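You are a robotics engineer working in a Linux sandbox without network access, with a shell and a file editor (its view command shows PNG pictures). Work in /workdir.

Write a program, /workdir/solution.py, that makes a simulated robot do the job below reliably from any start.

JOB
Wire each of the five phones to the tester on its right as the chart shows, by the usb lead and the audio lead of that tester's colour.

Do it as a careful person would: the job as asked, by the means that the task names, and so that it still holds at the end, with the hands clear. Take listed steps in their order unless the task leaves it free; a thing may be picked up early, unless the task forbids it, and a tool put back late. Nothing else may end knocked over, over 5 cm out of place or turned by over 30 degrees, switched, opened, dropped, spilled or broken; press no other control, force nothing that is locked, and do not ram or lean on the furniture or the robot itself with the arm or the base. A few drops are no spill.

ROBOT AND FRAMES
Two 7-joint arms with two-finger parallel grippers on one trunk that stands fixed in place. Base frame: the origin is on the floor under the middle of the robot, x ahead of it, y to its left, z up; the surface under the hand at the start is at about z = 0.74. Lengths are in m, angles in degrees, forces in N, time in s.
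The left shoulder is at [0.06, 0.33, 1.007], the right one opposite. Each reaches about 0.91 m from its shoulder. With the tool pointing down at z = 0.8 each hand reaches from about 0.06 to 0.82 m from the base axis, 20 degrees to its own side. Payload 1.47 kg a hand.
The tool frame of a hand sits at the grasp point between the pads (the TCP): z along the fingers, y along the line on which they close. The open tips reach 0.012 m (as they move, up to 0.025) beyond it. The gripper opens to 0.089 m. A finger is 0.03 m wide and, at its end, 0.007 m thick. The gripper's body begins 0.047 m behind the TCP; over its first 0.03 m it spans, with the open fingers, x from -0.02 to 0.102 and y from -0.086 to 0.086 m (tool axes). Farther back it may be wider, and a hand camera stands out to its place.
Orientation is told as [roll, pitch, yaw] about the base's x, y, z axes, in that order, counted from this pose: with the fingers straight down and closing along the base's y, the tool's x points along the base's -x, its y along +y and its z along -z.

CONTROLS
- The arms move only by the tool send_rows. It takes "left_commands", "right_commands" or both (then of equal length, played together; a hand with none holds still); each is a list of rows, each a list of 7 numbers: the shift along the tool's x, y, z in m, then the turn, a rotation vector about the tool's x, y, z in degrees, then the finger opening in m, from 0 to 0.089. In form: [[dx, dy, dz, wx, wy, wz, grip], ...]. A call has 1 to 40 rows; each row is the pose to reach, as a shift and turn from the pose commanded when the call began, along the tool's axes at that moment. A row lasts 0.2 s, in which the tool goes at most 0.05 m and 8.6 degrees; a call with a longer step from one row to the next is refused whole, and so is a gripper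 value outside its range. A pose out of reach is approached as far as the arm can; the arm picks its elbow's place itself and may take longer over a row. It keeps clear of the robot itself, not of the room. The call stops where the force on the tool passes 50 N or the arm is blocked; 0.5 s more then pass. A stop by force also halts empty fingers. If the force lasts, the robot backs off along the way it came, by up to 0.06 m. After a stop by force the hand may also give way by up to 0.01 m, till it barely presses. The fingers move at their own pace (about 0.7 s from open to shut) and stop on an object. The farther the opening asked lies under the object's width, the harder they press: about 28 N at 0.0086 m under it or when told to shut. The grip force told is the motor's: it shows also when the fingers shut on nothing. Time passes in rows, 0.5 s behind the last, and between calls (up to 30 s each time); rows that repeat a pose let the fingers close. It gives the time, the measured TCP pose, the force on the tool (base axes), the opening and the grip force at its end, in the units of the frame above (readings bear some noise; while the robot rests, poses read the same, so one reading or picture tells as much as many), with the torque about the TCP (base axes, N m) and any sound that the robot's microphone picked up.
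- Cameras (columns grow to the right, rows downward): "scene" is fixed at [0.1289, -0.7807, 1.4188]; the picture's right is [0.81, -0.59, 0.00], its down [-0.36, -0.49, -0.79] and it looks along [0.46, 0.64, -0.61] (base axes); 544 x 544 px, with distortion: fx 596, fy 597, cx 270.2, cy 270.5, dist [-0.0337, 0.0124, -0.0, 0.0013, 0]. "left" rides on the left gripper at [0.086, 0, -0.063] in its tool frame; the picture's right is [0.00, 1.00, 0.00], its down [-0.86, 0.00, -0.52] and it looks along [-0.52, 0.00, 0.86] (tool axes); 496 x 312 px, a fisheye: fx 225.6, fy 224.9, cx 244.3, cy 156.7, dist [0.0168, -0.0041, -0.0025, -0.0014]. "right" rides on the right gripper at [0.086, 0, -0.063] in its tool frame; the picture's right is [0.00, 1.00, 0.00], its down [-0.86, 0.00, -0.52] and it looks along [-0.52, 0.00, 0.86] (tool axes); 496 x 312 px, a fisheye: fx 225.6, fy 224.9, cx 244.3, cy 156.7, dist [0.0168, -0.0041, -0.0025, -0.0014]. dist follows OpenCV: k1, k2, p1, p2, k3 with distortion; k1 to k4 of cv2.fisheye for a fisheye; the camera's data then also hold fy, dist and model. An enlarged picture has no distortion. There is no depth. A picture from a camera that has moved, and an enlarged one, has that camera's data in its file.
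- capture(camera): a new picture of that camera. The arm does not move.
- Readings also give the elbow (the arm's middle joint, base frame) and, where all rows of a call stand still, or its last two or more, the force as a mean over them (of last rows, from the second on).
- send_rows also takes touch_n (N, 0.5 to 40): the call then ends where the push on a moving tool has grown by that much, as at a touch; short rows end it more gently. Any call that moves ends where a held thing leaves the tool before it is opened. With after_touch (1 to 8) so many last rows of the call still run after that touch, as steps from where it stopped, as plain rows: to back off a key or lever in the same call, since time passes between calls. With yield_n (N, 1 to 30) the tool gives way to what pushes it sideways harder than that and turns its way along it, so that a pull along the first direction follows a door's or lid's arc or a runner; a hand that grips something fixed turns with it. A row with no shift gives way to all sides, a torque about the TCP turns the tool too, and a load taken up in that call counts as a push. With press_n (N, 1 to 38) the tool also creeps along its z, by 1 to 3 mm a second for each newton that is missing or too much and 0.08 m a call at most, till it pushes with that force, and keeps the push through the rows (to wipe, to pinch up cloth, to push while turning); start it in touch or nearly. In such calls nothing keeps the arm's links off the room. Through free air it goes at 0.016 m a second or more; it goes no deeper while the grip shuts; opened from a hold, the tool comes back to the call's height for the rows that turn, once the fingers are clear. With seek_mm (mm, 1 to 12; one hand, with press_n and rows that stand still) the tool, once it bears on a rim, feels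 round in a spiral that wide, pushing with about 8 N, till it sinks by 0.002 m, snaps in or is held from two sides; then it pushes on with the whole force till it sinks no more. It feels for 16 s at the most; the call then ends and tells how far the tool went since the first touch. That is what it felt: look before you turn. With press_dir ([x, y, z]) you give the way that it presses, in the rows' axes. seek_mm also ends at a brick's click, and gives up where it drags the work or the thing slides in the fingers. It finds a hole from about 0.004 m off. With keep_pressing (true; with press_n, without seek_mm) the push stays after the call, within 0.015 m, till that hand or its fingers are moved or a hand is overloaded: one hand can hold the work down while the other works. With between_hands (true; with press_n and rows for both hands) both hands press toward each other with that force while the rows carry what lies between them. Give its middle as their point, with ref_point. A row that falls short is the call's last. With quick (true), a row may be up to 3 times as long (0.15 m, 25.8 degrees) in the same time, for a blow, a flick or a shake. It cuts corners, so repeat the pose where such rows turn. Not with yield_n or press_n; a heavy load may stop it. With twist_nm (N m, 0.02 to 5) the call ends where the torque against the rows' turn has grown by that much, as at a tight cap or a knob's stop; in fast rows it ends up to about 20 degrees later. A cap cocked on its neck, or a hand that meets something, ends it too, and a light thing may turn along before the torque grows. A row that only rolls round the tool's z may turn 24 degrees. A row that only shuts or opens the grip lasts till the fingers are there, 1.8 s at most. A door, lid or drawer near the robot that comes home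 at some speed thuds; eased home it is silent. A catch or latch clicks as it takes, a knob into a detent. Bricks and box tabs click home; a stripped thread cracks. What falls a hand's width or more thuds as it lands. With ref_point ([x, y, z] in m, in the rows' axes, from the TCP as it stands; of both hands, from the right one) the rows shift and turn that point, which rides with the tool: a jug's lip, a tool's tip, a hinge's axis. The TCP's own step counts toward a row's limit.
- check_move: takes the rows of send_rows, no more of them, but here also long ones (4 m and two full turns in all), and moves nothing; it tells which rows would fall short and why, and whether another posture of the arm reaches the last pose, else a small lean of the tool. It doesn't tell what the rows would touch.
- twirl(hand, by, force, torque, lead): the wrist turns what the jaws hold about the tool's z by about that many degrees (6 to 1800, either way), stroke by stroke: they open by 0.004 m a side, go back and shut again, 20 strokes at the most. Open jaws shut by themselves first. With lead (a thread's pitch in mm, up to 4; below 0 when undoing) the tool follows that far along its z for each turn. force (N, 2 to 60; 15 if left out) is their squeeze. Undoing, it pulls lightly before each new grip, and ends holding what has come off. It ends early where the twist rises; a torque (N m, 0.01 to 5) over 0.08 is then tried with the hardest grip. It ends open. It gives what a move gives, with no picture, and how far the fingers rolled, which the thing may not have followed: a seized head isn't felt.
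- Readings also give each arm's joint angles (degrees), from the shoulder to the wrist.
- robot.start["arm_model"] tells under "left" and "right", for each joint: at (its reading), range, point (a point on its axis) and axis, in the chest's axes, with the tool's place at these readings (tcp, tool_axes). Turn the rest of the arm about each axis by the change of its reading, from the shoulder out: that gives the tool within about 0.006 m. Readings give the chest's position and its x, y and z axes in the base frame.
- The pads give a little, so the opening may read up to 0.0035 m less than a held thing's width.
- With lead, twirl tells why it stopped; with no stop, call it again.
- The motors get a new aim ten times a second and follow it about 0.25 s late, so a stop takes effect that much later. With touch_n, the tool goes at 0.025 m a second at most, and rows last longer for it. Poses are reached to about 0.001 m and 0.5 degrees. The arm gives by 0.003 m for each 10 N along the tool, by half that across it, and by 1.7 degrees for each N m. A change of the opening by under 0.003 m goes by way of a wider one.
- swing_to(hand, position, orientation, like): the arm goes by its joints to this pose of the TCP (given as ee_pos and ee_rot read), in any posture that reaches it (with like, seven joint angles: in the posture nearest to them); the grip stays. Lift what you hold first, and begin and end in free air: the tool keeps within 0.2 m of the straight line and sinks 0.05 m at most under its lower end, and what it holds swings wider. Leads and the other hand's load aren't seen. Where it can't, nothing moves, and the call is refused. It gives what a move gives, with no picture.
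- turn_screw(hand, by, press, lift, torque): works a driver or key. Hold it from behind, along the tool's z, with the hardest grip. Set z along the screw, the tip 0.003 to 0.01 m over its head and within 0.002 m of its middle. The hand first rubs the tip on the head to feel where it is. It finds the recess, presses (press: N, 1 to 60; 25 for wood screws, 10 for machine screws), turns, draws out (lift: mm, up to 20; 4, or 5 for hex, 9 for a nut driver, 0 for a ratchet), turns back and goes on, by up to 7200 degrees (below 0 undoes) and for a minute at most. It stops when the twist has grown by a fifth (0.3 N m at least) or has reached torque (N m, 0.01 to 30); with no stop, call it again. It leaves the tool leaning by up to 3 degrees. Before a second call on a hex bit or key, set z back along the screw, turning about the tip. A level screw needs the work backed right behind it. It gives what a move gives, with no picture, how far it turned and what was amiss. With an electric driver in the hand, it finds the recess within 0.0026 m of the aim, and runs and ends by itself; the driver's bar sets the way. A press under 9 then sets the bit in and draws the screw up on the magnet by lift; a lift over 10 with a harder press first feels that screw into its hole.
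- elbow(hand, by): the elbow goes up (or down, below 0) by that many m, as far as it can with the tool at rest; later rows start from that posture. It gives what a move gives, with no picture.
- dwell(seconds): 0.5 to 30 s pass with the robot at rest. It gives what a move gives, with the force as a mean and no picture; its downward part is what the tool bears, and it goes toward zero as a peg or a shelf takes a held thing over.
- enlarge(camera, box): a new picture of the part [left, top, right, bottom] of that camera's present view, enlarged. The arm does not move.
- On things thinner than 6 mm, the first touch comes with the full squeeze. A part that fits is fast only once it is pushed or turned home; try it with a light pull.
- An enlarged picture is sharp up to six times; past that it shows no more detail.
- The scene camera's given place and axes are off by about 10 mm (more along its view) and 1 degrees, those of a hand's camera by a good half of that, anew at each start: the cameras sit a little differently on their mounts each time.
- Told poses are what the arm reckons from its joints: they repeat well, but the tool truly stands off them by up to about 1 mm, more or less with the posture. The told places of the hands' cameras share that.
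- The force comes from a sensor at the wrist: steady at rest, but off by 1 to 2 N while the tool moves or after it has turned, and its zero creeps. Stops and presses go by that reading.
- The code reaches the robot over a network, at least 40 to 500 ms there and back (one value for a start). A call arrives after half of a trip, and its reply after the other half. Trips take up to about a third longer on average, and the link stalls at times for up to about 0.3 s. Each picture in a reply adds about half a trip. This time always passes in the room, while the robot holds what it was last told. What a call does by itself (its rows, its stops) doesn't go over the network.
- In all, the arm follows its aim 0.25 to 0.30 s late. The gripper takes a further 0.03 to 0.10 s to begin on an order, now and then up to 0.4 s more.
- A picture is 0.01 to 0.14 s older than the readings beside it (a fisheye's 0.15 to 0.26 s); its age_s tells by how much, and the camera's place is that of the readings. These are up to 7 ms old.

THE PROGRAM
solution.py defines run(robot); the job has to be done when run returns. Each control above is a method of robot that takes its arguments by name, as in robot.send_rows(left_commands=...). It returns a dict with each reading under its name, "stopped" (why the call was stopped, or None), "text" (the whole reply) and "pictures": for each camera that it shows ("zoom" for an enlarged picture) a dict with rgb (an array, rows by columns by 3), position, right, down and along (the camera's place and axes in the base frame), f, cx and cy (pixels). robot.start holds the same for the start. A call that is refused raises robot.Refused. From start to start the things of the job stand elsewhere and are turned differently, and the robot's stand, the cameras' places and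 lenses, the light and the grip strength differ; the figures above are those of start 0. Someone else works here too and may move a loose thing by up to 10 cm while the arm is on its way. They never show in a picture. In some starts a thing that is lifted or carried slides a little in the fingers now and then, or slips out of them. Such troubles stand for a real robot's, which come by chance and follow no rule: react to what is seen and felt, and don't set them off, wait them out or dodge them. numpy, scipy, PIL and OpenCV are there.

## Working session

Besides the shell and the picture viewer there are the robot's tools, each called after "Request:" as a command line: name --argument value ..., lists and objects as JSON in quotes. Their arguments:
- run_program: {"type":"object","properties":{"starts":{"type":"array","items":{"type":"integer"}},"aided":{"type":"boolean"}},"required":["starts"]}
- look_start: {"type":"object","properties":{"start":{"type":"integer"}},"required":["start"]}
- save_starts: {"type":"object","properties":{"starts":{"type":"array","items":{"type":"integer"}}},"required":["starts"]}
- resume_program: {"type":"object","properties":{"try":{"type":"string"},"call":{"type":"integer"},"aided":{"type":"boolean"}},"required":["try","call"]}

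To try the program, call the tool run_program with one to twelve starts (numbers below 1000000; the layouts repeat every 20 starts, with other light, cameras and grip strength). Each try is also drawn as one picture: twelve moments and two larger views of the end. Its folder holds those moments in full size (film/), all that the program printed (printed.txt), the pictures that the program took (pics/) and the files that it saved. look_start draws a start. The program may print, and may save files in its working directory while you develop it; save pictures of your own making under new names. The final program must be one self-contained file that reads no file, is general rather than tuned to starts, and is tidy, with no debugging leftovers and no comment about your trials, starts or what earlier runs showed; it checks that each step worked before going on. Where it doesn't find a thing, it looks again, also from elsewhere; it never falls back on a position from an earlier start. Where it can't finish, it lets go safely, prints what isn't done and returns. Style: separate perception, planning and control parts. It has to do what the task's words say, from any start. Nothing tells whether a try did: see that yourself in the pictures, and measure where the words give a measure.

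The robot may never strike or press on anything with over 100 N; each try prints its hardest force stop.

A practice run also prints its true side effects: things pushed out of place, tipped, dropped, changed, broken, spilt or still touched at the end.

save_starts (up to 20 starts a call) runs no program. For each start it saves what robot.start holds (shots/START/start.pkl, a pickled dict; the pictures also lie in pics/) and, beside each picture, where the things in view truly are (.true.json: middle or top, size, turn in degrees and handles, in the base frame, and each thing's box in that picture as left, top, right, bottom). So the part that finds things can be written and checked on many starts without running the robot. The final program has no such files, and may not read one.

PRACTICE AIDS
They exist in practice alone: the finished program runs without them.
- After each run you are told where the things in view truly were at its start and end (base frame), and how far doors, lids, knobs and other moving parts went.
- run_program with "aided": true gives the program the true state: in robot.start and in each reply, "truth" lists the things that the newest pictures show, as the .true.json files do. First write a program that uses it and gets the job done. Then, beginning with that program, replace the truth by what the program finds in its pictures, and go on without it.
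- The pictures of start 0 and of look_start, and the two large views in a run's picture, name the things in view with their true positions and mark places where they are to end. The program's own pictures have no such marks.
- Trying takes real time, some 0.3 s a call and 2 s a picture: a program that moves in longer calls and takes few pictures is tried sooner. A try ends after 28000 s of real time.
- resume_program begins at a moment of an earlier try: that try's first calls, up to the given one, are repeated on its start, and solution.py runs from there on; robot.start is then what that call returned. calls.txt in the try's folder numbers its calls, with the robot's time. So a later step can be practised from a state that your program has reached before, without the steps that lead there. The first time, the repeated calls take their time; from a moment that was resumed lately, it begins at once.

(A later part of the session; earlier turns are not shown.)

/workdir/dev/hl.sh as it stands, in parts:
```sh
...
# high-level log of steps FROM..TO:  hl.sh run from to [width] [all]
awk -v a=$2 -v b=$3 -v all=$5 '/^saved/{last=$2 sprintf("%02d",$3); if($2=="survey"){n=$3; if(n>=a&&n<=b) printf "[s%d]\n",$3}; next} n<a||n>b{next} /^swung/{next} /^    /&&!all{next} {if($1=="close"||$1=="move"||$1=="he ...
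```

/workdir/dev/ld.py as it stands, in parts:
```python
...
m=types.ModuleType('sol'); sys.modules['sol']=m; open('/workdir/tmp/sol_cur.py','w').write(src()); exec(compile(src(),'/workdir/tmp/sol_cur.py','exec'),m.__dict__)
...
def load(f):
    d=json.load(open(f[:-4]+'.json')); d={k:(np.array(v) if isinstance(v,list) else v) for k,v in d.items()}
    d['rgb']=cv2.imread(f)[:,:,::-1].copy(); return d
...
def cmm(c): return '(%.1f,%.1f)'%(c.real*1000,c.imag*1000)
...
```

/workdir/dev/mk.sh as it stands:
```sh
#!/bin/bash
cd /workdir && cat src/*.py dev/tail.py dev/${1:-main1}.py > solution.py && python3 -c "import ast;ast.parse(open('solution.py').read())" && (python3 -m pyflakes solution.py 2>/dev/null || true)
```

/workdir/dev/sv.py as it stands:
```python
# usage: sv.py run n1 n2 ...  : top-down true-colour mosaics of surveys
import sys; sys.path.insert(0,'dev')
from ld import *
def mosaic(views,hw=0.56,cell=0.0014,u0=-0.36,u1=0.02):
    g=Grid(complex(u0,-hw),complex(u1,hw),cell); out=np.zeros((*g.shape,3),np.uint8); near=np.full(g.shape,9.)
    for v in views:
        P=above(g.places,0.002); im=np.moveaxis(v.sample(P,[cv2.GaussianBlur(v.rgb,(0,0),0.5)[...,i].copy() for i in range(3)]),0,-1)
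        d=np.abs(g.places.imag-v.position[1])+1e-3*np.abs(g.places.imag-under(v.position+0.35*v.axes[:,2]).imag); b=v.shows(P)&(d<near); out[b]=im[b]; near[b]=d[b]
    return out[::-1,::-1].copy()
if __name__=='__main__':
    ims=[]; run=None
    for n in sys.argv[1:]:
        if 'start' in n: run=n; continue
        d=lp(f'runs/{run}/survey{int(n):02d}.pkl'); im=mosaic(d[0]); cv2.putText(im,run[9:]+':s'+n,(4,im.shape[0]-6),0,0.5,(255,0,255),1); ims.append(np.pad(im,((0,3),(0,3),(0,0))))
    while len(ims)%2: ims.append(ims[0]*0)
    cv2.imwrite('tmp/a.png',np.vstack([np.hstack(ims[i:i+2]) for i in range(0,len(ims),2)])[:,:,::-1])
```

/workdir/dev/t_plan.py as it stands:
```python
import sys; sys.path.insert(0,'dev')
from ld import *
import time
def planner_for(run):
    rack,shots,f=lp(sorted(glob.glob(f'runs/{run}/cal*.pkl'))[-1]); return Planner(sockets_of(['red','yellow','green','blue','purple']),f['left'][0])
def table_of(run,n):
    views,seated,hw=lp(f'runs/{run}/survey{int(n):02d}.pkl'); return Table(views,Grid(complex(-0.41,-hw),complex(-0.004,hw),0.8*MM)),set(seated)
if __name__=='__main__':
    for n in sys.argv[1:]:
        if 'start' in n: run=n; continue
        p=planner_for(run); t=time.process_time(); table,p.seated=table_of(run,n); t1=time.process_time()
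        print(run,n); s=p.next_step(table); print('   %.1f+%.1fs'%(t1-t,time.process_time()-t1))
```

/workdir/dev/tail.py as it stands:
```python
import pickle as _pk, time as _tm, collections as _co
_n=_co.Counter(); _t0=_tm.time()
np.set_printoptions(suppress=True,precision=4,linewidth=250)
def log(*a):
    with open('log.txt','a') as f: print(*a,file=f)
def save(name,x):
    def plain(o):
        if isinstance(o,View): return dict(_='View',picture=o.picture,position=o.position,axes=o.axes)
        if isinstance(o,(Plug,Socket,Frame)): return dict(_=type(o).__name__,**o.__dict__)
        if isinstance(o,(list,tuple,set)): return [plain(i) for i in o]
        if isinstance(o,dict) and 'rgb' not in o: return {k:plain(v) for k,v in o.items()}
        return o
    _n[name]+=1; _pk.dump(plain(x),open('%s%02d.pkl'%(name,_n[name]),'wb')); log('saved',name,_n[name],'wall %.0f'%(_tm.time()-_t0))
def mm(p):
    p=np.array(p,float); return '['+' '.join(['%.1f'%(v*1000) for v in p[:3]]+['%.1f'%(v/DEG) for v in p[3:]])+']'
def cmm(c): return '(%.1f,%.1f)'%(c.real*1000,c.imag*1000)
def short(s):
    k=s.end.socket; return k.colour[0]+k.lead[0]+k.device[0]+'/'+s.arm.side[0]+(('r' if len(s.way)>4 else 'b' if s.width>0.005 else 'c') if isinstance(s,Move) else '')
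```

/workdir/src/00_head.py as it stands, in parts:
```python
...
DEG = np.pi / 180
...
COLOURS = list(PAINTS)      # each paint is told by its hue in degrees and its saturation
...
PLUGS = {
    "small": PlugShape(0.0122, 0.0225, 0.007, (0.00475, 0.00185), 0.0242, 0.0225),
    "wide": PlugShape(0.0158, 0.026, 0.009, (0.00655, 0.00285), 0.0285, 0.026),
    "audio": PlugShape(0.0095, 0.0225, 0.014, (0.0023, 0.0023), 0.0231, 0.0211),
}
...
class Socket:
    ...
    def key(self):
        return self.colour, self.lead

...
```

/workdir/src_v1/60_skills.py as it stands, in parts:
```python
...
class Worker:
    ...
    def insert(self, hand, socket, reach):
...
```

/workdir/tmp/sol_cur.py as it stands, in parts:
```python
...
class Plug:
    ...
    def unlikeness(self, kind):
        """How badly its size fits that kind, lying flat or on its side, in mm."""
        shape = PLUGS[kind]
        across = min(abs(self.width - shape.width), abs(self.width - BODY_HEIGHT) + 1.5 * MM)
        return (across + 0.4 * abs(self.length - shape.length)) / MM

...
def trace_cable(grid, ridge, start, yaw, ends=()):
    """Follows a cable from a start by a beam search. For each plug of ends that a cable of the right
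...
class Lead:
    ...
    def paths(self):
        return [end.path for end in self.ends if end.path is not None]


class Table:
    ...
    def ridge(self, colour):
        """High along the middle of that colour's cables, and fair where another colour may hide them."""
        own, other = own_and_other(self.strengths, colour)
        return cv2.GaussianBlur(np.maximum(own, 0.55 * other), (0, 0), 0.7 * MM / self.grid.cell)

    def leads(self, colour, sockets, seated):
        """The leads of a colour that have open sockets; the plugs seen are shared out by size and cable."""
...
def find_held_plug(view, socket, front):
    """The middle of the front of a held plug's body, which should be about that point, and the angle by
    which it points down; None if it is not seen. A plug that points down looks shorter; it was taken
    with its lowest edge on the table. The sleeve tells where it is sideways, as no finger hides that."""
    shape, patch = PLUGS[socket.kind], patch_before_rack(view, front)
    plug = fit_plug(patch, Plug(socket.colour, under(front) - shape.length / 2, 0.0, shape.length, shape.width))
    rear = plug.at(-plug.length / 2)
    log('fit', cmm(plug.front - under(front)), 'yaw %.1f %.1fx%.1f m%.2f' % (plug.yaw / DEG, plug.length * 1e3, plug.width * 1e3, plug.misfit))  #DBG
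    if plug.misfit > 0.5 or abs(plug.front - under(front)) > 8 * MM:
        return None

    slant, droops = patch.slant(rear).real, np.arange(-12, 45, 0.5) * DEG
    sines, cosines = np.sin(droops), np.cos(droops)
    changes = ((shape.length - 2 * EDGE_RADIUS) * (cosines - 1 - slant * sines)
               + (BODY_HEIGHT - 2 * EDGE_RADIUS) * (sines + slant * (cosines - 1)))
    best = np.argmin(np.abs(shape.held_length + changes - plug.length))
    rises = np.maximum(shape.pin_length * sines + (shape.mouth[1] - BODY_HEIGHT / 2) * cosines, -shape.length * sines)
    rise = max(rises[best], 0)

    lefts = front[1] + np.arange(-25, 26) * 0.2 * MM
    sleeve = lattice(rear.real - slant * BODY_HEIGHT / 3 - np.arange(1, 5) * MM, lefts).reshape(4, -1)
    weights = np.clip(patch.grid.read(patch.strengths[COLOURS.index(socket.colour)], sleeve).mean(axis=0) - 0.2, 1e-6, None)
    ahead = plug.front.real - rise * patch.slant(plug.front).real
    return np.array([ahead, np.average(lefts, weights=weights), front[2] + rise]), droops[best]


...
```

View /workdir/tmp/a.png

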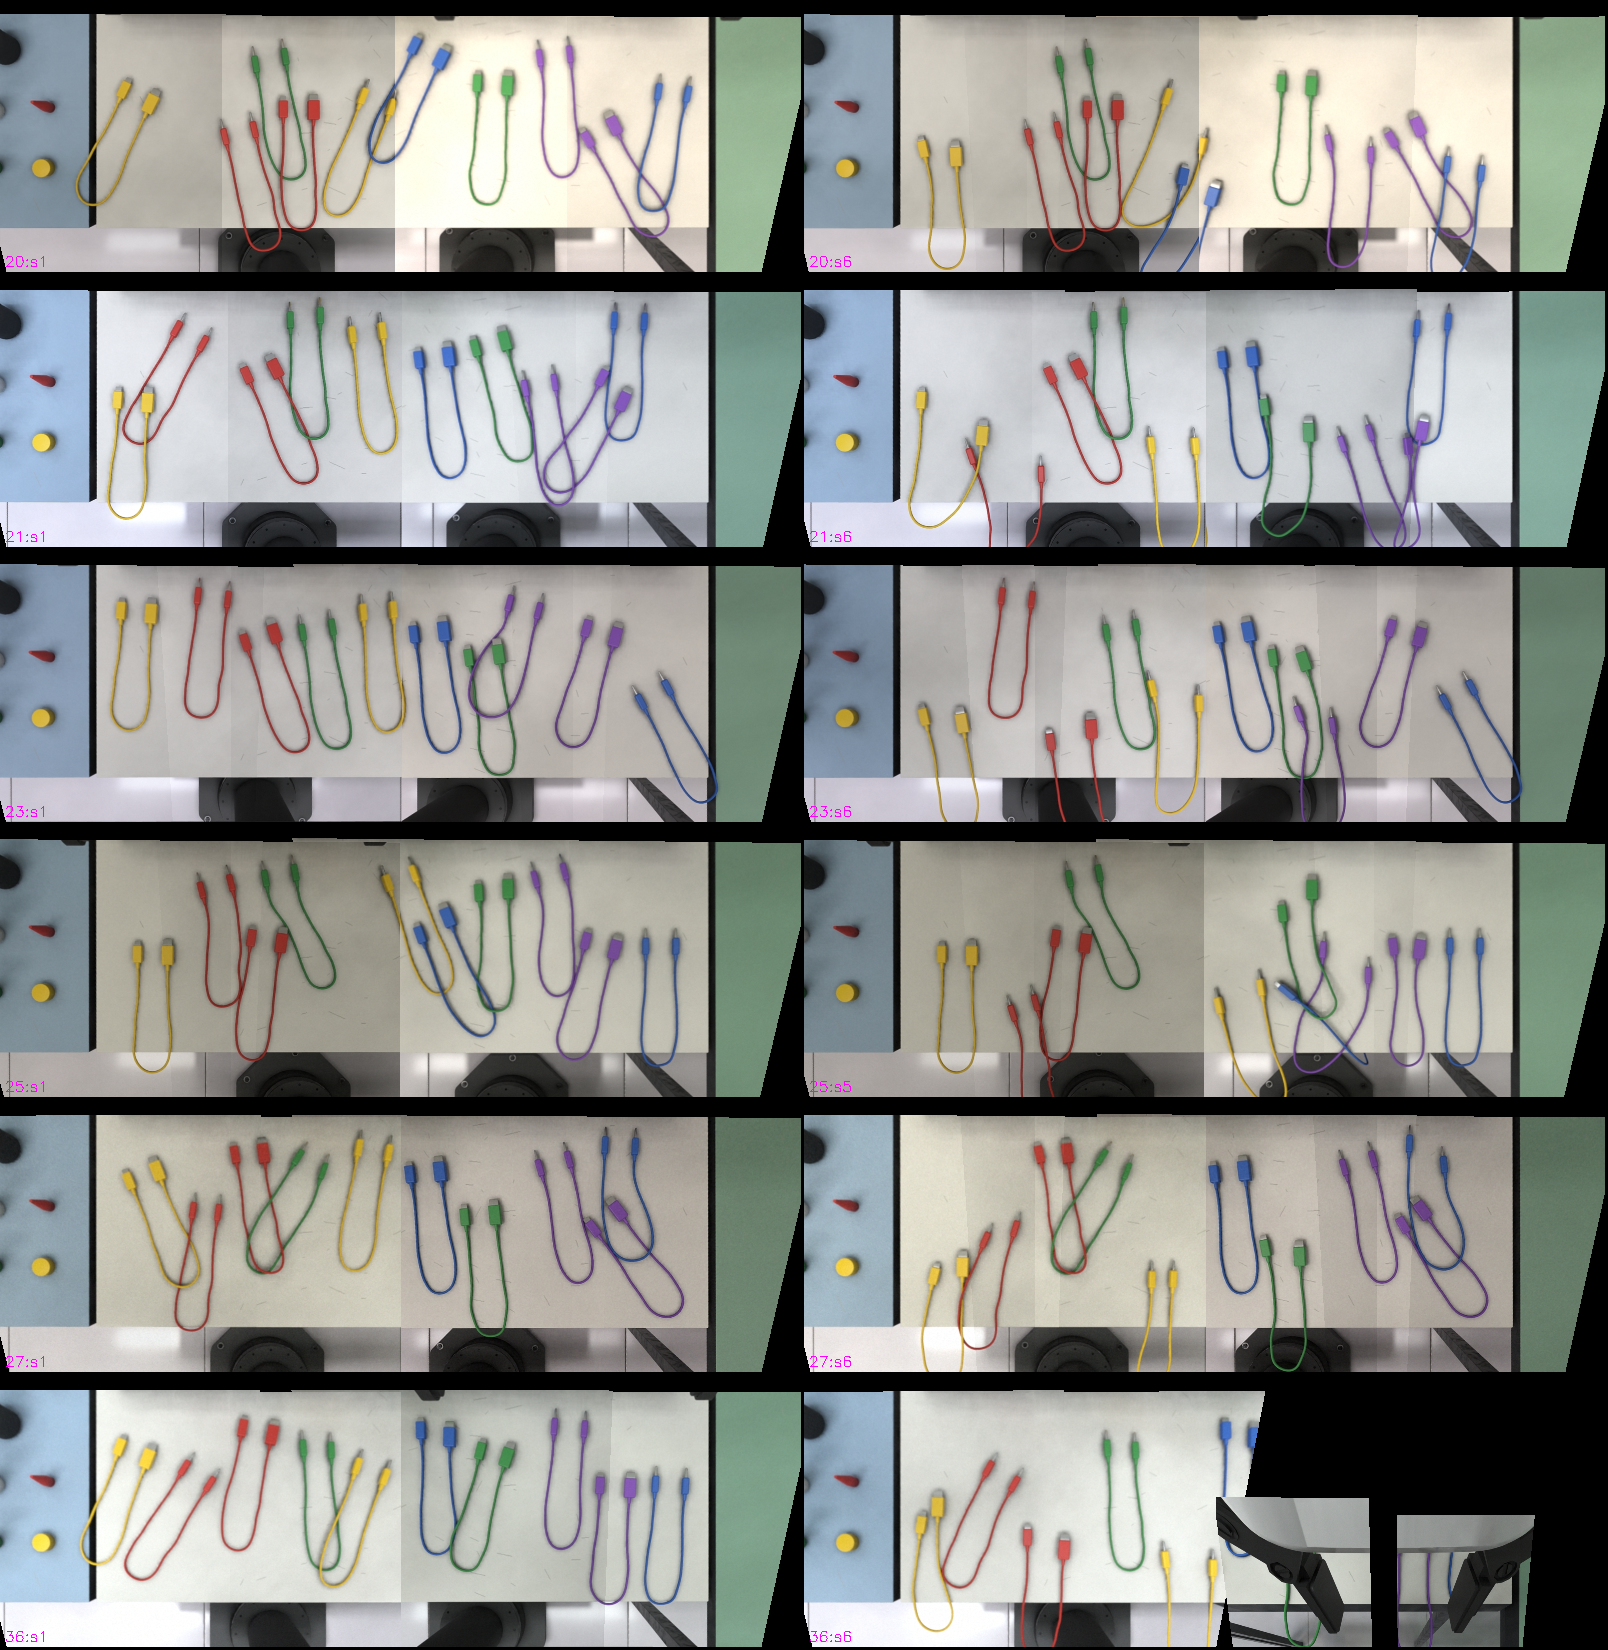

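```bash
cd /workdir && tail -32 runs/015_start36/log.txt | cut -c1-330; grep -h "SHORT" runs/015*/log.txt | cut -c1-200 | head -20; grep -h "TEST\|^move" runs/015_start2[07]/log.txt | cut -c1-150
```

```text
    r 193.2 6 [-100.4 -147.4 75.0 0.0 0.0 -17.4] err [-0.2 -0.8 -0.5 -0.2 -0.2 -0.3] F [-0.1  0.  -0.5] w 59.9 [ -75   57   95  136  -63   70 -104] e1.17   
saved close 6 wall 296
close gut/r was (-95.5,-148.9) -17 [('(-122.5,-151.5)', 14, '26.4x15.5 m0.10')]
grasp open 24.8 None [14.  0.]
    r 197.1 10 [-127.1 -152.7 8.0 0.0 0.0 14.1] err [-0.3 0.6 0.6 0.2 0.1 0.1] F [-0.5  0.1 -0.2] w 25.1 [ -75   64   87  142  -75   68 -130] e1.13   
    r 199.5 7 [-127.1 -152.7 -4.0 0.0 0.0 14.1] err [-0.3 1.0 3.3 0.2 0.1 0.1] F [ 0.2 -0.1  0.2] w 25.1 [ -74   64   85  142  -77   66 -130] e1.13 stopped in row 7 (right hand): the force on the tool changed by as much as was asked; the commanded pose now l  
    r 201.2 2 [-127.4 -151.7 -0.7 0.2 0.1 14.2] err [0.1 -0.1 0.1 0.0 -0.1 0.0] F [ 0.5 -0.1  0.1] w 15.9 [ -74   64   85  142  -77   66 -130] e1.13   
    r 202.7 2 [-127.4 -151.7 7.0 0.2 0.1 14.2] err [0.1 -0.5 0.1 0.0 -0.1 0.0] F [ 0.2  0.1 -0.1] w 15.9 [ -75   64   86  142  -75   67 -130] e1.14   
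    r 206.9 5 [-203.0 -151.7 12.0 0.2 0.1 0.0] err [0.5 -0.4 -0.4 0.1 -0.2 0.2] F [ 0.3  0.2 -0.3] w 15.9 [ -86   61   93  157  -75   64 -113] e1.15   
    r 208.3 2 [-203.0 -151.7 2.0 0.2 0.1 0.0] err [0.4 -0.6 -0.0 0.1 -0.2 0.2] F [ 0.1  0.  -0.2] w 15.9 [ -85   61   91  156  -77   64 -112] e1.15   
    r 210.7 6 [-203.0 -151.7 75.0 0.2 0.1 0.0] err [-0.3 -0.4 0.3 0.1 -0.3 0.2] F [-0.2 -0.5 -0.1] w 20.8 [ -92   64  108  155  -63   73 -116] e1.15   
TEST gu over 0 body ok ok
    l 213.7 10 [-140.0 240.0 280.0 0.0 15.0 0.0] err [-0.5 -0.0 -0.5 0.0 -0.2 0.1] F [-0.3  0.1 -0.3] w 88.8 [ -53   52  110  104  -35  104 -117] e1.20   
    r 213.7 10 [-140.0 -240.0 280.0 0.0 15.0 0.0] err [-0.6 -1.0 -0.4 0.2 -0.1 0.1] F [ 0.3 -0.2 -0.4] w 88.8 [ -83   55  117  110  -38  110 -138] e1.19   
saved survey 5 wall 334
    r 221.9 9 [-278.5 -270.3 75.0 0.0 8.0 0.3] err [-0.1 -0.2 0.2 0.1 -0.1 -0.1] F [ 0.4 -0.2 -0.4] w 59.7 [-120   81  113  162  -60   94 -136] e1.07   
saved close 7 wall 345
move pup/rc grasp (-278.5,-270.3) 0 open 18.5 None shift (-1.5,-0.5) landing (-198.4,-296.7)
    r 225.2 8 [-280.0 -270.8 10.1 0.0 8.0 0.3] err [0.2 -0.4 -0.1 0.1 -0.1 0.4] F [ 0.1 -0.6  0.1] w 18.4 [-120   79   97  165  -75   86 -136] e1.07   
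    r 227.4 12 [-280.0 -270.8 -11.9 0.0 8.0 0.3] err [0.5 -0.5 13.2 0.1 -0.1 0.4] F [-0.2  0.1  0.9] w 18.4 [-120   78   94  165  -77   86 -136] e1.07 stopped in row 6 (right hand): the force on the tool changed by as much as was asked; the commanded pose now l  
    r 228.9 2 [-279.5 -271.3 1.3 0.1 7.9 0.6] err [-0.0 0.1 0.1 0.0 0.0 0.0] F [-0.3  0.1  0.2] w 1.6 [-120   78   94  165  -77   86 -136] e1.07   
    r 230.1 1 [-279.5 -271.3 7.0 0.1 7.9 0.6] err [-0.1 0.2 0.0 0.0 0.0 0.0] F [0.  0.2 0.1] w 1.6 [-120   79   96  165  -76   86 -136] e1.07   
    r 234.1 5 [-356.8 -270.3 8.0 0.1 25.0 0.3] err [-0.1 0.5 0.2 -0.4 0.3 -0.2] F [ 0.2  0.2 -0.3] w 1.6 [-118   74   94  164  -64   94 -135] e1.09   
    r 235.5 2 [-356.8 -270.3 2.0 0.1 25.0 0.3] err [0.2 0.7 0.6 -0.4 0.3 -0.2] F [ 0.2 -0.1 -0.1] w 1.6 [-117   74   93  164  -65   93 -135] e1.09   
    r 238.1 6 [-356.8 -270.3 75.0 0.1 25.0 0.3] err [0.2 1.1 -7.0 -0.4 0.2 -0.2] F [-0.1  0.   0.3] w 5.7 [-120   77  109  162  -50  101 -136] e1.09   
TEST pu over 0 leg8 r c9.5 [-278.5 -270.3 8.0 0.0 8.0 0.3] [-356.8 -270.3 8.0 0.1 25.0 0.3] ok
    l 239.8 10 [-140.0 240.0 280.0 0.0 15.0 0.0] err [-0.4 0.1 -0.4 -0.1 -0.2 0.1] F [-0.2 -0.1 -0.4] w 88.8 [ -53   52  110  104  -35  104 -117] e1.20   SHORT time: 239.8 left_ee_pos: [0.418, 0.1477, 1.0453] left_ee_rot: [-0.1, 14.8, 0.1] left_contact_force: [-0.2, -0.1, -0.4] left_moment: [0.01, -0.02, -0.02] left_grip_width: 
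    r 239.8 10 [-140.0 -240.0 280.0 0.0 15.0 0.0] err [-216.5 -29.2 -211.8 -0.1 9.8 0.1] F [0.  0.  0.5] w 88.8 [-120   77  110  163  -50  101 -136] e1.09   SHORT time: 239.8 left_ee_pos: [0.418, 0.1477, 1.0453] left_ee_rot: [-0.1, 14.8, 0.1] left_contact_force: [-0.2, -0.1, -0.4] left_moment: [0.01, -0.02, -0.02] left_grip_widt
    r 241.0 11 [-140.0 -240.0 280.0 0.0 15.0 0.0] err [-216.5 -29.3 -211.8 -0.1 9.8 0.1] F [-0.3  0.   0.6] w 88.8 [-120   77  110  163  -50  101 -136] e1.09   SHORT time: 241.0 left_ee_pos: [0.418, 0.1477, 1.0453] left_ee_rot: [-0.1, 14.8, 0.1] left_contact_force: [-0.4, -0.1, -0.4] left_moment: [0.0, -0.05, -0.02] left_grip_wi
    r 243.6 11 [-140.0 -240.0 280.0 0.0 15.0 0.0] err [-216.4 -29.2 -211.8 -0.1 9.9 0.1] F [ 0.  -0.2  0.6] w 88.8 [-119   80  109  162  -52  104 -134] e1.07   SHORT time: 243.6 left_ee_pos: [0.418, 0.1477, 1.0453] left_ee_rot: [-0.1, 14.8, 0.1] left_contact_force: [-0.2, 0.1, -0.3] left_moment: [-0.04, -0.02, 0.0] left_grip_wid
    r 246.0 11 [-140.0 -240.0 280.0 0.0 15.0 0.0] err [-216.4 -29.2 -211.8 -0.1 9.9 0.1] F [-0.2 -0.3  0.6] w 88.8 [-117   84  108  162  -53  107 -132] e1.06   SHORT time: 246.0 left_ee_pos: [0.418, 0.1477, 1.0453] left_ee_rot: [-0.1, 14.8, 0.1] left_contact_force: [0.0, -0.1, -0.5] left_moment: [0.0, 0.02, -0.01] left_grip_widt
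saved survey 6 wall 387
    l 239.8 10 [-140.0 240.0 280.0 0.0 15.0 0.0] err [-0.4 0.1 -0.4 -0.1 -0.2 0.1] F [-0.2 -0.1 -0.4] w 88.8 [ -53   52  110  104  -35  104 -117] e1.20   SHORT time: 239.8 left_ee_pos: [0.418, 0.1477,
    r 239.8 10 [-140.0 -240.0 280.0 0.0 15.0 0.0] err [-216.5 -29.2 -211.8 -0.1 9.8 0.1] F [0.  0.  0.5] w 88.8 [-120   77  110  163  -50  101 -136] e1.09   SHORT time: 239.8 left_ee_pos: [0.418, 0.14
    r 241.0 11 [-140.0 -240.0 280.0 0.0 15.0 0.0] err [-216.5 -29.3 -211.8 -0.1 9.8 0.1] F [-0.3  0.   0.6] w 88.8 [-120   77  110  163  -50  101 -136] e1.09   SHORT time: 241.0 left_ee_pos: [0.418, 0
    r 243.6 11 [-140.0 -240.0 280.0 0.0 15.0 0.0] err [-216.4 -29.2 -211.8 -0.1 9.9 0.1] F [ 0.  -0.2  0.6] w 88.8 [-119   80  109  162  -52  104 -134] e1.07   SHORT time: 243.6 left_ee_pos: [0.418, 0
    r 246.0 11 [-140.0 -240.0 280.0 0.0 15.0 0.0] err [-216.4 -29.2 -211.8 -0.1 9.9 0.1] F [-0.2 -0.3  0.6] w 88.8 [-117   84  108  162  -53  107 -132] e1.06   SHORT time: 246.0 left_ee_pos: [0.418, 0
TEST yu over 0 body ok ok
move rup/lc grasp (-282.2,121.1) -15 open 13.4 None shift (0.5,-0.5) landing (-198.2,148.4)
TEST ru over 0 leg8 l c17.7 [-282.2 121.1 8.0 -0.0 0.0 -14.6] [-361.9 141.1 8.0 -0.0 0.0 -14.6] the fingers did not get just that lead
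move bup/rc grasp (-182.1,-5.2) -30 open 11.2 None shift (0.0,1.5) landing (-198.6,15.3)
TEST bu over 0 leg13 r c11.3 [-182.1 -5.2 8.0 -0.0 0.0 -30.0] [-375.3 34.8 8.0 -0.0 0.0 -30.0] ok
TEST pa over 0 body ok ok
move bap/rc grasp (-253.7,-333.5) 11 open 12.7 None shift (2.0,0.5) landing (-196.8,-367.1)
TEST ba over 0 leg8 r c17.2 [-253.7 -333.5 8.0 0.0 0.0 10.6] [-357.3 -323.5 8.0 2.6 13.8 10.6] ok
move yup/lc grasp (-216.5,284.0) -3 open 14.2 None shift (0.0,0.5) landing (-191.6,361.6)
TEST yu over 1 leg8 l c8.5 [-216.5 284.0 8.0 -0.0 0.0 -2.7] [-360.2 354.0 8.0 -0.1 3.0 -2.7] ok
move yap/rc grasp (-175.9,84.7) -3 open 11.0 None shift (0.5,-1.5) landing (-197.8,53.6)
TEST ya over 0 leg13 r c10.8 [-175.9 84.7 8.0 -0.0 0.0 -3.1] [-360.4 84.7 8.0 -0.0 0.0 -3.1] ok
TEST gu over 0 body ok ok
move bap/rc grasp (-192.1,-302.8) -152 open 18.3 None shift (-0.5,-0.5) landing (-201.3,-346.4)
TEST ba over 0 leg8 r c19.0 [-192.1 -302.8 8.0 -0.0 -0.0 -151.9] [-353.7 -362.8 8.0 -0.0 -0.0 -151.9] the fingers did not get just that lead
move rup/lc grasp (-188.2,210.4) -1 open 18.3 None shift (2.0,0.5) landing (-198.2,194.2)
TEST ru over 2 leg13 l c12.9 [-188.2 210.4 8.0 -0.0 0.0 -1.5] [-364.1 200.4 8.0 -0.0 0.0 -1.5] the fingers did not get just that lead
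```

```bash
cd /workdir && python3 dev/sv.py 015_start25 2 3 4 5 015_start21 2 3 4 5
```

```text
(no output)
```

View /workdir/tmp/a.png

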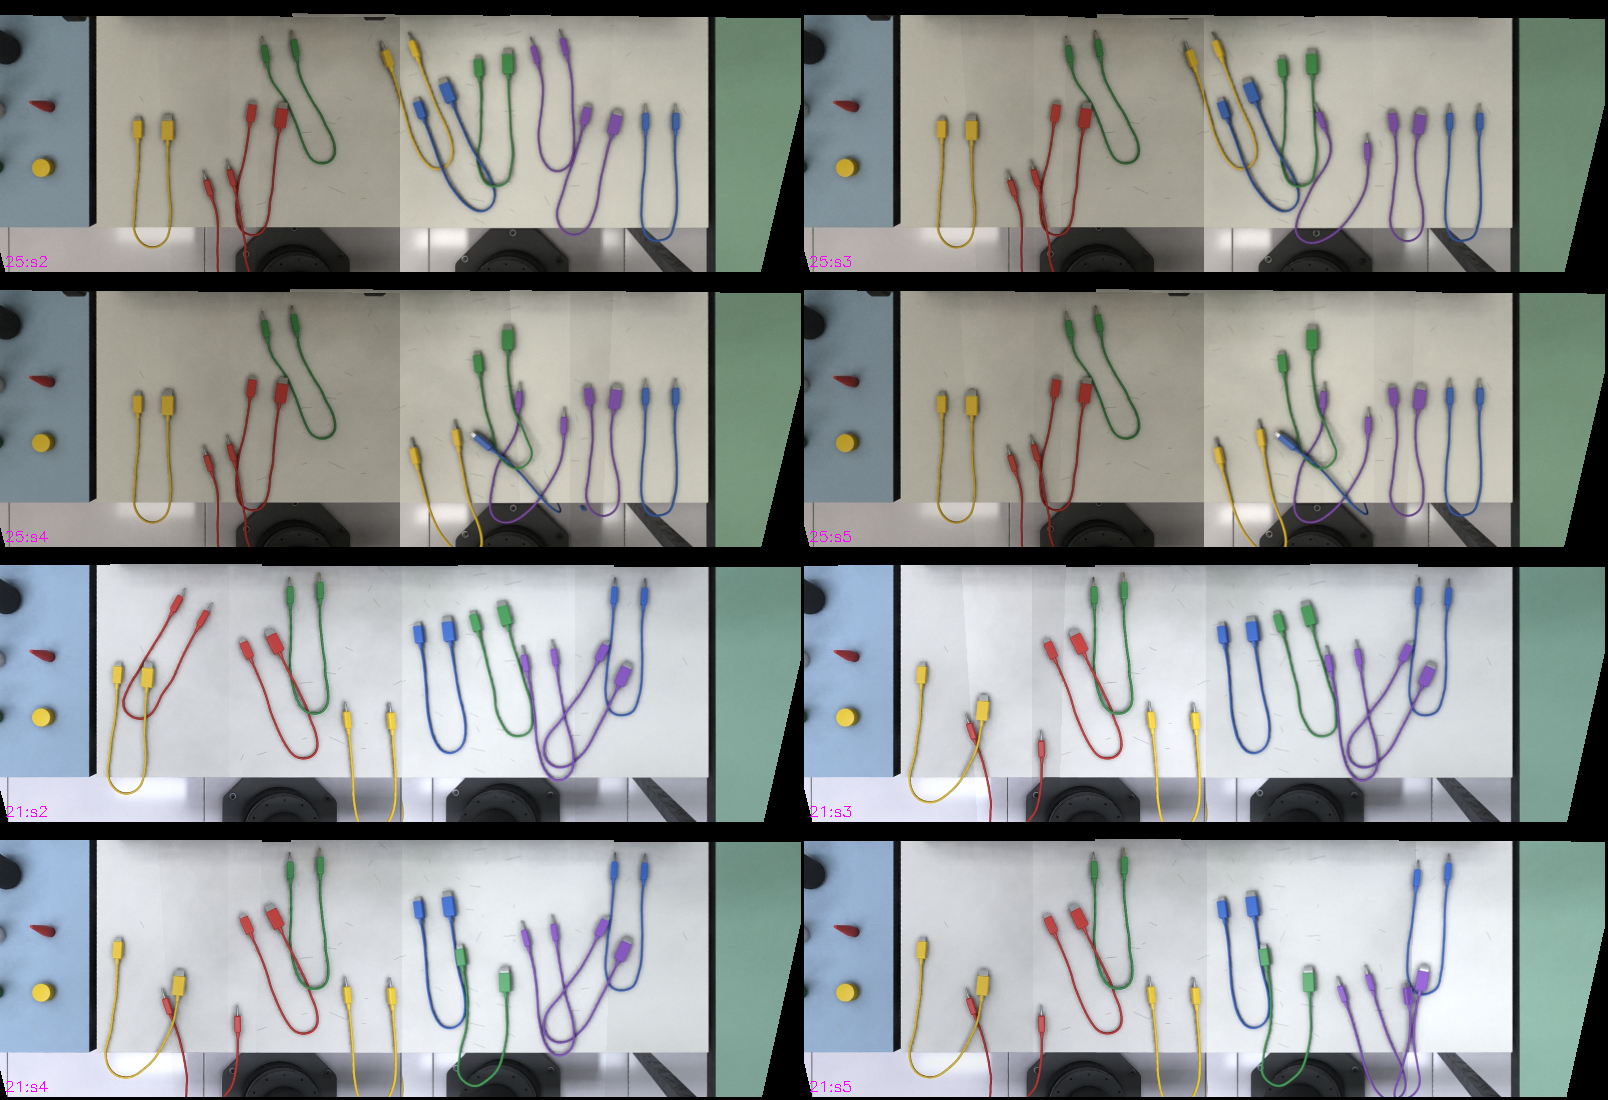

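```bash
cd /workdir && cat > dev/t_drag2.py <<'EOF'
import sys; sys.path.insert(0,'dev')
from t_plan import *
import re
m.log=lambda *a:None
for run in sys.argv[1:]:
    p=planner_for(run); tests=[l for l in open(f'runs/{run}/log.txt') if l.startswith('TEST')]
    def plugs_at(n,c):
        t,_=table_of(run,n); return t
    prev=plugs_at(1,0)
    for n,t in enumerate(tests):
        cur=plugs_at(n+2,0); w=t.split()
        if 'leg' in t and t.strip().endswith('ok'):
            col=[c for c in COLOURS if c[0]==w[1][0]][0]
            a,b=([l for l in tb.leads(col,p.sockets,set()) if l.key[1][0]==w[1][1]][0] for tb in (prev,cur))
            P=[np.array(x.split(),float) for x in re.findall(r'\[(.*?)\]',t)]
            if len(a.plugs)==2 and len(b.plugs)==2:
                A,Bq=(sorted(l.plugs,key=lambda q:-q.middle.imag) for l in (a,b))
                g=complex(*P[0][:2])/1e3; near=np.argmin(np.abs(a.paths[0]-g))<40
                print(run[4:],w[1],w[4],'held','L' if (a.ends[0].plug is A[0])==near else 'R','hand',np.round(P[1][:2]-P[0][:2]),'yaw',P[0][5],'plugs',[cmm(y.middle-x.middle) for x,y in zip(A,Bq)],'yaws',[(round(x.yaw/DEG),round(y.yaw/DEG)) for x,y in zip(A,Bq)],'gap %.0f'%(abs(Bq[0].middle-Bq[1].middle)*1e3))
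        prev=cur
EOF
(python3 dev/t_drag2.py 015_start20 015_start21 015_start23 > tmp/d1.txt &  python3 dev/t_drag2.py 015_start25 015_start27 015_start36 > tmp/d2.txt 2>/dev/null; wait); cat tmp/d1.txt tmp/d2.txt; tail -16 runs/015_start36/calls.txt | cut -c1-140; python3 - <<'EOF'
import pickle
s=pickle.load(open('/workdir/shots/0/start.pkl','rb'))
for side in ('left','right'): print([j['range'] for j in s['arm_model'][side]['joints']] if 'joints' in s['arm_model'][side] else s['arm_model'][side])
EOF
```

```text
start20 bu leg13 held R hand [-193.   40.] yaw -30.0 plugs ['(-182.4,52.1)', '(-192.2,45.2)'] yaws [(-26, -12), (-26, -16)] gap 52
start20 ba leg8 held L hand [-104.   10.] yaw 10.6 plugs ['(-101.8,20.9)', '(-110.0,13.9)'] yaws [(-9, -9), (-11, -6)] gap 49
start21 ya leg8 held L hand [-151.    0.] yaw 32.4 plugs ['(-153.1,6.7)', '(-160.1,-13.1)'] yaws [(7, 6), (7, 5)] gap 61
start21 ra leg13 held R hand [-195. -100.] yaw 151.8 plugs ['(-177.2,12.5)', '(-181.6,-48.2)'] yaws [(-28, 19), (-29, 1)] gap 101
start21 pu leg8 held L hand [-110.  -60.] yaw -34.7 plugs ['(-94.8,-3.5)', '(-41.1,6.7)'] yaws [(-26, 6), (-24, -11)] gap 28
start23 yu leg8 held L hand [-144.  -40.] yaw 19.3 plugs ['(-147.5,1.4)', '(-152.3,-9.9)'] yaws [(-4, 14), (-4, 11)] gap 54
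start23 ru leg13 held L hand [-141.   10.] yaw 25.8 plugs ['(64.5,66.4)', '(-132.6,-17.9)'] yaws [(18, -6), (18, 4)] gap 223
start23 pa leg8 held L hand [-164.  -40.] yaw 3.8 plugs ['(-153.7,20.2)', '(-159.6,13.8)'] yaws [(-14, 20), (-14, 9)] gap 50
start25 ra leg13 held L hand [-168.  -20.] yaw 4.7 plugs ['(-56.7,218.2)', '(-180.9,31.2)'] yaws [(14, -105), (14, 18)] gap 255
start25 ya leg8 held R hand [-164.  -30.] yaw -2.8 plugs ['(-170.9,-40.6)', '(-158.1,-59.2)'] yaws [(19, 13), (21, 9)] gap 64
start27 yu leg8 held R hand [-144.   70.] yaw -2.7 plugs ['(-132.0,-1.3)', '(-133.5,-1.6)'] yaws [(23, -14), (22, -1)] gap 42
start27 ya leg13 held L hand [-184.    0.] yaw -3.1 plugs ['(-183.0,15.1)', '(-175.3,26.8)'] yaws [(-11, -1), (-11, -3)] gap 30
start36 ru leg8 held L hand [-156.    0.] yaw 12.5 plugs ['(-152.2,26.9)', '(-160.0,16.9)'] yaws [(-11, -1), (-12, -4)] gap 54
start36 ya leg13 held R hand [-133.  -70.] yaw -21.5 plugs ['(-129.0,-5.7)', '(-125.6,-34.6)'] yaws [(-19, 7), (-21, 2)] gap 68
107 227.4 s send_rows
108 228.9 s send_rows
109 230.1 s send_rows
110 234.1 s send_rows
111 235.5 s send_rows
112 238.1 s send_rows
113 239.8 s send_rows
114 241.0 s send_rows
115 242.4 s elbow
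116 243.6 s send_rows
117 244.9 s elbow
118 246.0 s send_rows
119 246.5 s enlarge
120 247.2 s enlarge
121 247.8 s enlarge
122 248.4 s enlarge
{'at': [31.7, -6.66, -2.64, 115.5, -0.3, 71.15, -150.81], 'range': [[-175.0, 175.0], [-116.0, 118.0], [-175.0, 175.0], [-3.0, 181.0], [-175.0, 175.0], [-95.0, 178.0], [-175.0, 175.0]], 'point': [[0.06, 0.33, 0.0], [0.06, 0.33, 0.0], [0.0311, 0.3479, 0.291], [0.0767, 0.3225, 0.2971], [0.3817, 0.1527, 0.2598], [0.3817, 0.1527, 0.2598], [0.4481, 0.1156, 0.1628]], 'axis': [[0.0, 0.0, -1.0], [0.5254, 0.8508, 0.0], [0.0987, -0.061, -0.9932], [0.486, 0.8739, -0.0053], [-0.8262, 0.4615, 0.3231], [0.4875, 0.8731, -0.0004], [0.0002, 0.0004, 1.0]], 'slides': [False, False, False, False, False, False, False], 'tcp': [0.448, 0.1155, 0.013], 'tool_axes': [[-1.0, -0.0002, 0.0002], [-0.0002, 1.0, -0.0004], [-0.0002, -0.0004, -1.0]]}
{'at': [83.32, -27.93, -49.26, 118.91, -21.12, 80.7, -139.01], 'range': [[-175.0, 175.0], [-116.0, 118.0], [-175.0, 175.0], [-3.0, 181.0], [-175.0, 175.0], [-95.0, 178.0], [-175.0, 175.0]], 'point': [[0.06, -0.33, 0.0], [0.06, -0.33, 0.0], [0.044, -0.4663, 0.2589], [0.0871, -0.4409, 0.2749], [0.3688, -0.232, 0.2917], [0.3688, -0.232, 0.2917], [0.4263, -0.1819, 0.1948]], 'axis': [[0.0, 0.0, 1.0], [-0.9932, 0.1164, 0.0], [-0.0545, -0.4651, 0.8836], [-0.5703, 0.7409, 0.3548], [0.7438, 0.649, -0.1596], [-0.6576, 0.7534, -0.0009], [0.0021, 0.0006, -1.0]], 'slides': [False, False, False, False, False, False, False], 'tcp': [0.4266, -0.1818, 0.045], 'tool_axes': [[-1.0, -0.0022, -0.0021], [-0.0022, 1.0, 0.0006], [0.0021, 0.0006, -1.0]]}
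```

```bash
cd /workdir && cat > dev/t_leads.py <<'EOF'
# usage: t_leads.py run n colour ... : plugs and leads found
import sys; sys.path.insert(0,'dev')
from t_plan import *
a=sys.argv[1:]
for run,n,c in zip(a[::3],a[1::3],a[2::3]):
    p=planner_for(run); t,seated=table_of(run,n); print(run,n,c)
    plugs=t.plugs(c)[:6]; ridge=t.ridge(c)
    for q in plugs:
        tr=trace_cable(t.grid,ridge,q.tail,q.yaw+np.pi,set(plugs)-{q})
        print('  ',plugs.index(q),cmm(q.middle),round(q.yaw/DEG),'%.1fx%.1f m%.2f'%(q.length*1e3,q.width*1e3,q.misfit),{k:round(q.unlikeness(k),1) for k in PLUGS},{(k and plugs.index(k)):round(float(v[0]),2) for k,v in tr.items()})
    for l in t.leads(c,p.sockets,seated): print('   ->',l.key,l.whole,[(e.socket.kind,e.plug and plugs.index(e.plug)) for e in l.ends])
EOF
python3 dev/t_leads.py 015_start23 3 red 015_start25 2 red 015_start23 6 yellow 015_start21 6 red 015_start21 6 purple | sed 's/np.float64//g'
cat > dev/main11.py <<'EOF'


def run(robot):
    def st(r,t): print(t,np.round(r['right_ee_pos'],3),r['right_ee_rot'],np.round(r['right_joint angles']),np.round(r['right_elbow'],2),r['stopped'],[l for l in r['text'].split('\n') if not l.startswith(('left_','right_','time','chest'))])
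    r=robot.start; st(r,'start')
    print(robot.check_move(right_commands=[[0,0,-0.02,0,0,0,0.08]])['text'][:400])
    print(robot.check_move(right_commands=[[-0.02,0,0,0,0,0,0.08]])['text'][:400])
    r=robot.send_rows(right_commands=[[-0.01*k,0,-0.005*k,0,0,0,0.08] for k in range(1,4)]); st(r,'ahead')
    r=robot.elbow(hand='right',by=0.05); st(r,'elbow')
    r=robot.send_rows(right_commands=[[-0.02*k,0,-0.02*k,0,0,0,0.08] for k in range(1,6)]); st(r,'up')
EOF
dev/mk.sh main11
```

```text
015_start23 3 red
   0 (-230.2,158.8) 4 26.5x15.7 m0.10 {'small': (5.0), 'wide': (0.3), 'audio': (7.7)} {None: 0.38}
   1 (-129.0,496.4) -105 21.5x11.0 m0.26 {'small': (1.5), 'wide': (6.5), 'audio': (1.9)} {None: 0.01}
   2 (-248.3,215.3) 7 23.0x12.3 m0.12 {'small': (0.4), 'wide': (4.6), 'audio': (3.1)} {None: 0.34}
   3 (-45.3,283.5) -6 23.0x8.7 m0.14 {'small': (2.8), 'wide': (3.8), 'audio': (1.0)} {None: 0.86, 4: 0.86}
   4 (-50.2,241.8) -6 22.9x9.1 m0.14 {'small': (3.1), 'wide': (4.2), 'audio': (0.6)} {None: 0.86, 3: 0.86}
   -> ('red', 'usb') False [('small', 3), ('wide', 0)]
   -> ('red', 'audio') False [('audio', 1), ('audio', 4)]
015_start25 2 red
   0 (-145.7,167.4) -9 26.6x15.8 m0.10 {'small': (5.2), 'wide': (0.3), 'audio': (7.9)} {None: 0.92, 1: 0.91}
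   1 (-138.4,209.0) -8 23.6x12.4 m0.10 {'small': (0.6), 'wide': (4.4), 'audio': (3.3)} {None: 0.91, 0: 0.9}
   2 (-128.8,496.4) -105 21.1x11.0 m0.27 {'small': (1.7), 'wide': (6.7), 'audio': (2.1)} {None: 0.01}
   3 (-242.7,268.6) 18 23.0x9.2 m0.12 {'small': (3.2), 'wide': (4.3), 'audio': (0.5)} {4: 0.66, None: 0.8}
   4 (-231.5,235.2) 18 29.7x9.6 m0.25 {'small': (5.5), 'wide': (5.0), 'audio': (3.0)} {None: 0.86}
   -> ('red', 'usb') True [('small', 1), ('wide', 0)]
   -> ('red', 'audio') False [('audio', 2), ('audio', 3)]
015_start23 6 yellow
   0 (-173.4,74.3) 14 23.5x9.0 m0.12 {'small': (3.3), 'wide': (3.9), 'audio': (0.9)} {None: 0.91, 1: 0.91}
   1 (-194.4,9.1) 1 23.3x8.9 m0.13 {'small': (3.2), 'wide': (3.9), 'audio': (0.9)} {None: 0.92, 0: 0.91}
   2 (-222.2,338.6) 11 26.5x15.7 m0.13 {'small': (5.1), 'wide': (0.3), 'audio': (7.8)} {None: 0.87, 3: 0.84}
   3 (-213.1,391.5) 14 23.6x12.0 m0.11 {'small': (0.6), 'wide': (4.8), 'audio': (2.9)} {None: 0.87, 2: 0.84}
   -> ('yellow', 'usb') True [('small', 3), ('wide', 2)]
   -> ('yellow', 'audio') True [('audio', 0), ('audio', 1)]
015_start21 6 red
   0 (-120.6,215.8) 24 23.5x12.2 m0.10 {'small': (0.5), 'wide': (4.6), 'audio': (3.1)} {None: 0.89, 2: 0.89}
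   1 (-258.2,228.8) 1 22.9x9.4 m0.14 {'small': (3.0), 'wide': (4.5), 'audio': (0.3)} {4: 0.58, None: 0.77}
   2 (-111.6,176.1) 27 26.6x15.7 m0.10 {'small': (5.2), 'wide': (0.3), 'audio': (7.9)} {None: 0.9, 0: 0.89}
   3 (-128.3,496.5) -107 21.0x11.2 m0.27 {'small': (1.6), 'wide': (6.6), 'audio': (2.3)} {None: 0.01}
   4 (-233.4,326.2) 19 23.6x8.9 m0.14 {'small': (3.2), 'wide': (3.8), 'audio': (1.0)} {1: 0.59, None: 0.77}
   -> ('red', 'usb') True [('small', 0), ('wide', 2)]
   -> ('red', 'audio') True [('audio', 4), ('audio', 1)]
015_start21 6 purple
   0 (-198.3,-304.0) -11 26.7x15.8 m0.11 {'small': (5.2), 'wide': (0.3), 'audio': (7.9)} {None: 0.88, 1: 0.81, 2: 0.87, 3: 0.85}
   1 (-219.3,-285.0) 7 23.7x12.7 m0.11 {'small': (1.0), 'wide': (4.0), 'audio': (3.7)} {2: 0.85, None: 0.88, 0: 0.82, 3: 0.8}
   2 (-216.2,-193.6) 19 23.2x8.7 m0.15 {'small': (2.9), 'wide': (3.7), 'audio': (1.1)} {1: 0.85, None: 0.88, 0: 0.87, 3: 0.87}
   3 (-200.3,-232.1) 17 23.1x9.0 m0.15 {'small': (3.2), 'wide': (4.1), 'audio': (0.7)} {None: 0.87, 1: 0.82, 2: 0.87, 0: 0.85}
   -> ('purple', 'usb') True [('small', 1), ('wide', 0)]
   -> ('purple', 'audio') True [('audio', 2), ('audio', 3)]
```

Request:
resume_program --try "015_start36" --call 113

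```text
start 36: the program ran to its end; ended at 246 s after 5 calls; force stops 0; side effects: tr yellow audio lead is still touched; picture: runs/016_start36/film.png
truly, at the start (base frame, m): red charging lead middle [0.396, 0.128, 0.742]; red small usb plug middle [0.496, 0.129, 0.744], turned -102.0 degrees; red wide usb plug middle [0.487, 0.088, 0.744], turned -102.0 degrees; red audio lead middle [0.347, 0.245, 0.742]; red audio plug middle [0.443, 0.208, 0.744], turned -123.0 degrees; red audio plug middle [0.421, 0.173, 0.744], turned -123.0 degrees; yellow charging lead middle [0.371, 0.316, 0.742]; yellow small usb plug middle [0.469, 0.3, 0.744], turned -111.0 degrees; yellow wide usb plug middle [0.454, 0.261, 0.744], turned -111.0 degrees; yellow audio lead middle [0.343, -0.017, 0.743]; yellow audio plug middle [0.446, -0.032, 0.744], turned -109.0 degrees; yellow audio plug middle [0.431, -0.07, 0.744], turned -110.0 degrees; green charging lead middle [0.365, -0.196, 0.743]; green small usb plug middle [0.463, -0.204, 0.744], turned -104.0 degrees; green wide usb plug middle [0.455, -0.241, 0.744], turned -108.0 degrees; green audio lead middle [0.369, 0.018, 0.742]
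truly, at the end (base frame, m): red charging lead middle [0.238, 0.137, 0.737]; red small usb plug middle [0.343, 0.156, 0.744], turned -91.0 degrees; red wide usb plug middle [0.327, 0.105, 0.744], turned -94.0 degrees; red audio lead middle [0.341, 0.234, 0.742]; red audio plug middle [0.443, 0.209, 0.744], turned -119.0 degrees; red audio plug middle [0.421, 0.172, 0.744], turned -119.0 degrees; yellow charging lead middle [0.278, 0.29, 0.742]; yellow small usb plug middle [0.361, 0.304, 0.744], turned -99.0 degrees; yellow wide usb plug middle [0.387, 0.28, 0.744], turned -92.0 degrees; yellow audio lead middle [0.21, -0.069, 0.742]; yellow audio plug middle [0.317, -0.036, 0.744], turned -83.0 degrees; yellow audio plug middle [0.305, -0.103, 0.744], turned -90.0 degrees; green charging lead middle [0.262, -0.225, 0.741]; green small usb plug middle [0.364, -0.193, 0.744], turned -76.0 degrees; green wide usb plug middle [0.354, -0.245, 0.744], turned -88.0 degrees; green audio lead middle [0.369, 0.018, 0.742]
start [ 0.206 -0.361  0.832] [-0.1, 24.8, 0.1] [-120.   77.  110.  163.  -50.  101. -136.] [-0.04 -0.6   1.09] None ["right hand out of reach, approached as far as the arm can: row 1 (row 1: the arm would meet the robot's body; short by 0.021 m and 1.0 degrees)", "left joints allow a turn about the tool's z of: [90.0, -330.0]", "right joints allow a turn about the tool's z of: [350.0, -60.0]"]
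right hand would fall short: row 1 (row 1: the arm would meet the robot's body; short by 0.02 m and 0.0 degrees; another posture of the arm reaches the last pose)
every row is in reach
ahead [ 0.239 -0.361  0.833] [-0.1, 24.9, 0.1] [-112.   74.  106.  157.  -51.   99. -135.] [ 0.   -0.61  1.1 ] None ["right joints allow a turn about the tool's z of: [350.0, -60.0]"]
elbow [ 0.239 -0.361  0.833] [-0.1, 24.9, 0.2] [-116.   64.  108.  158.  -47.   92. -141.] [-0.01 -0.58  1.15] None []
up [ 0.373 -0.362  0.881] [0.0, 25.0, 0.1] [ -90.   54.   99.  130.  -42.   94. -144.] [ 0.11 -0.56  1.18] None ["right joints allow a turn about the tool's z of: [350.0, -60.0]"]
```

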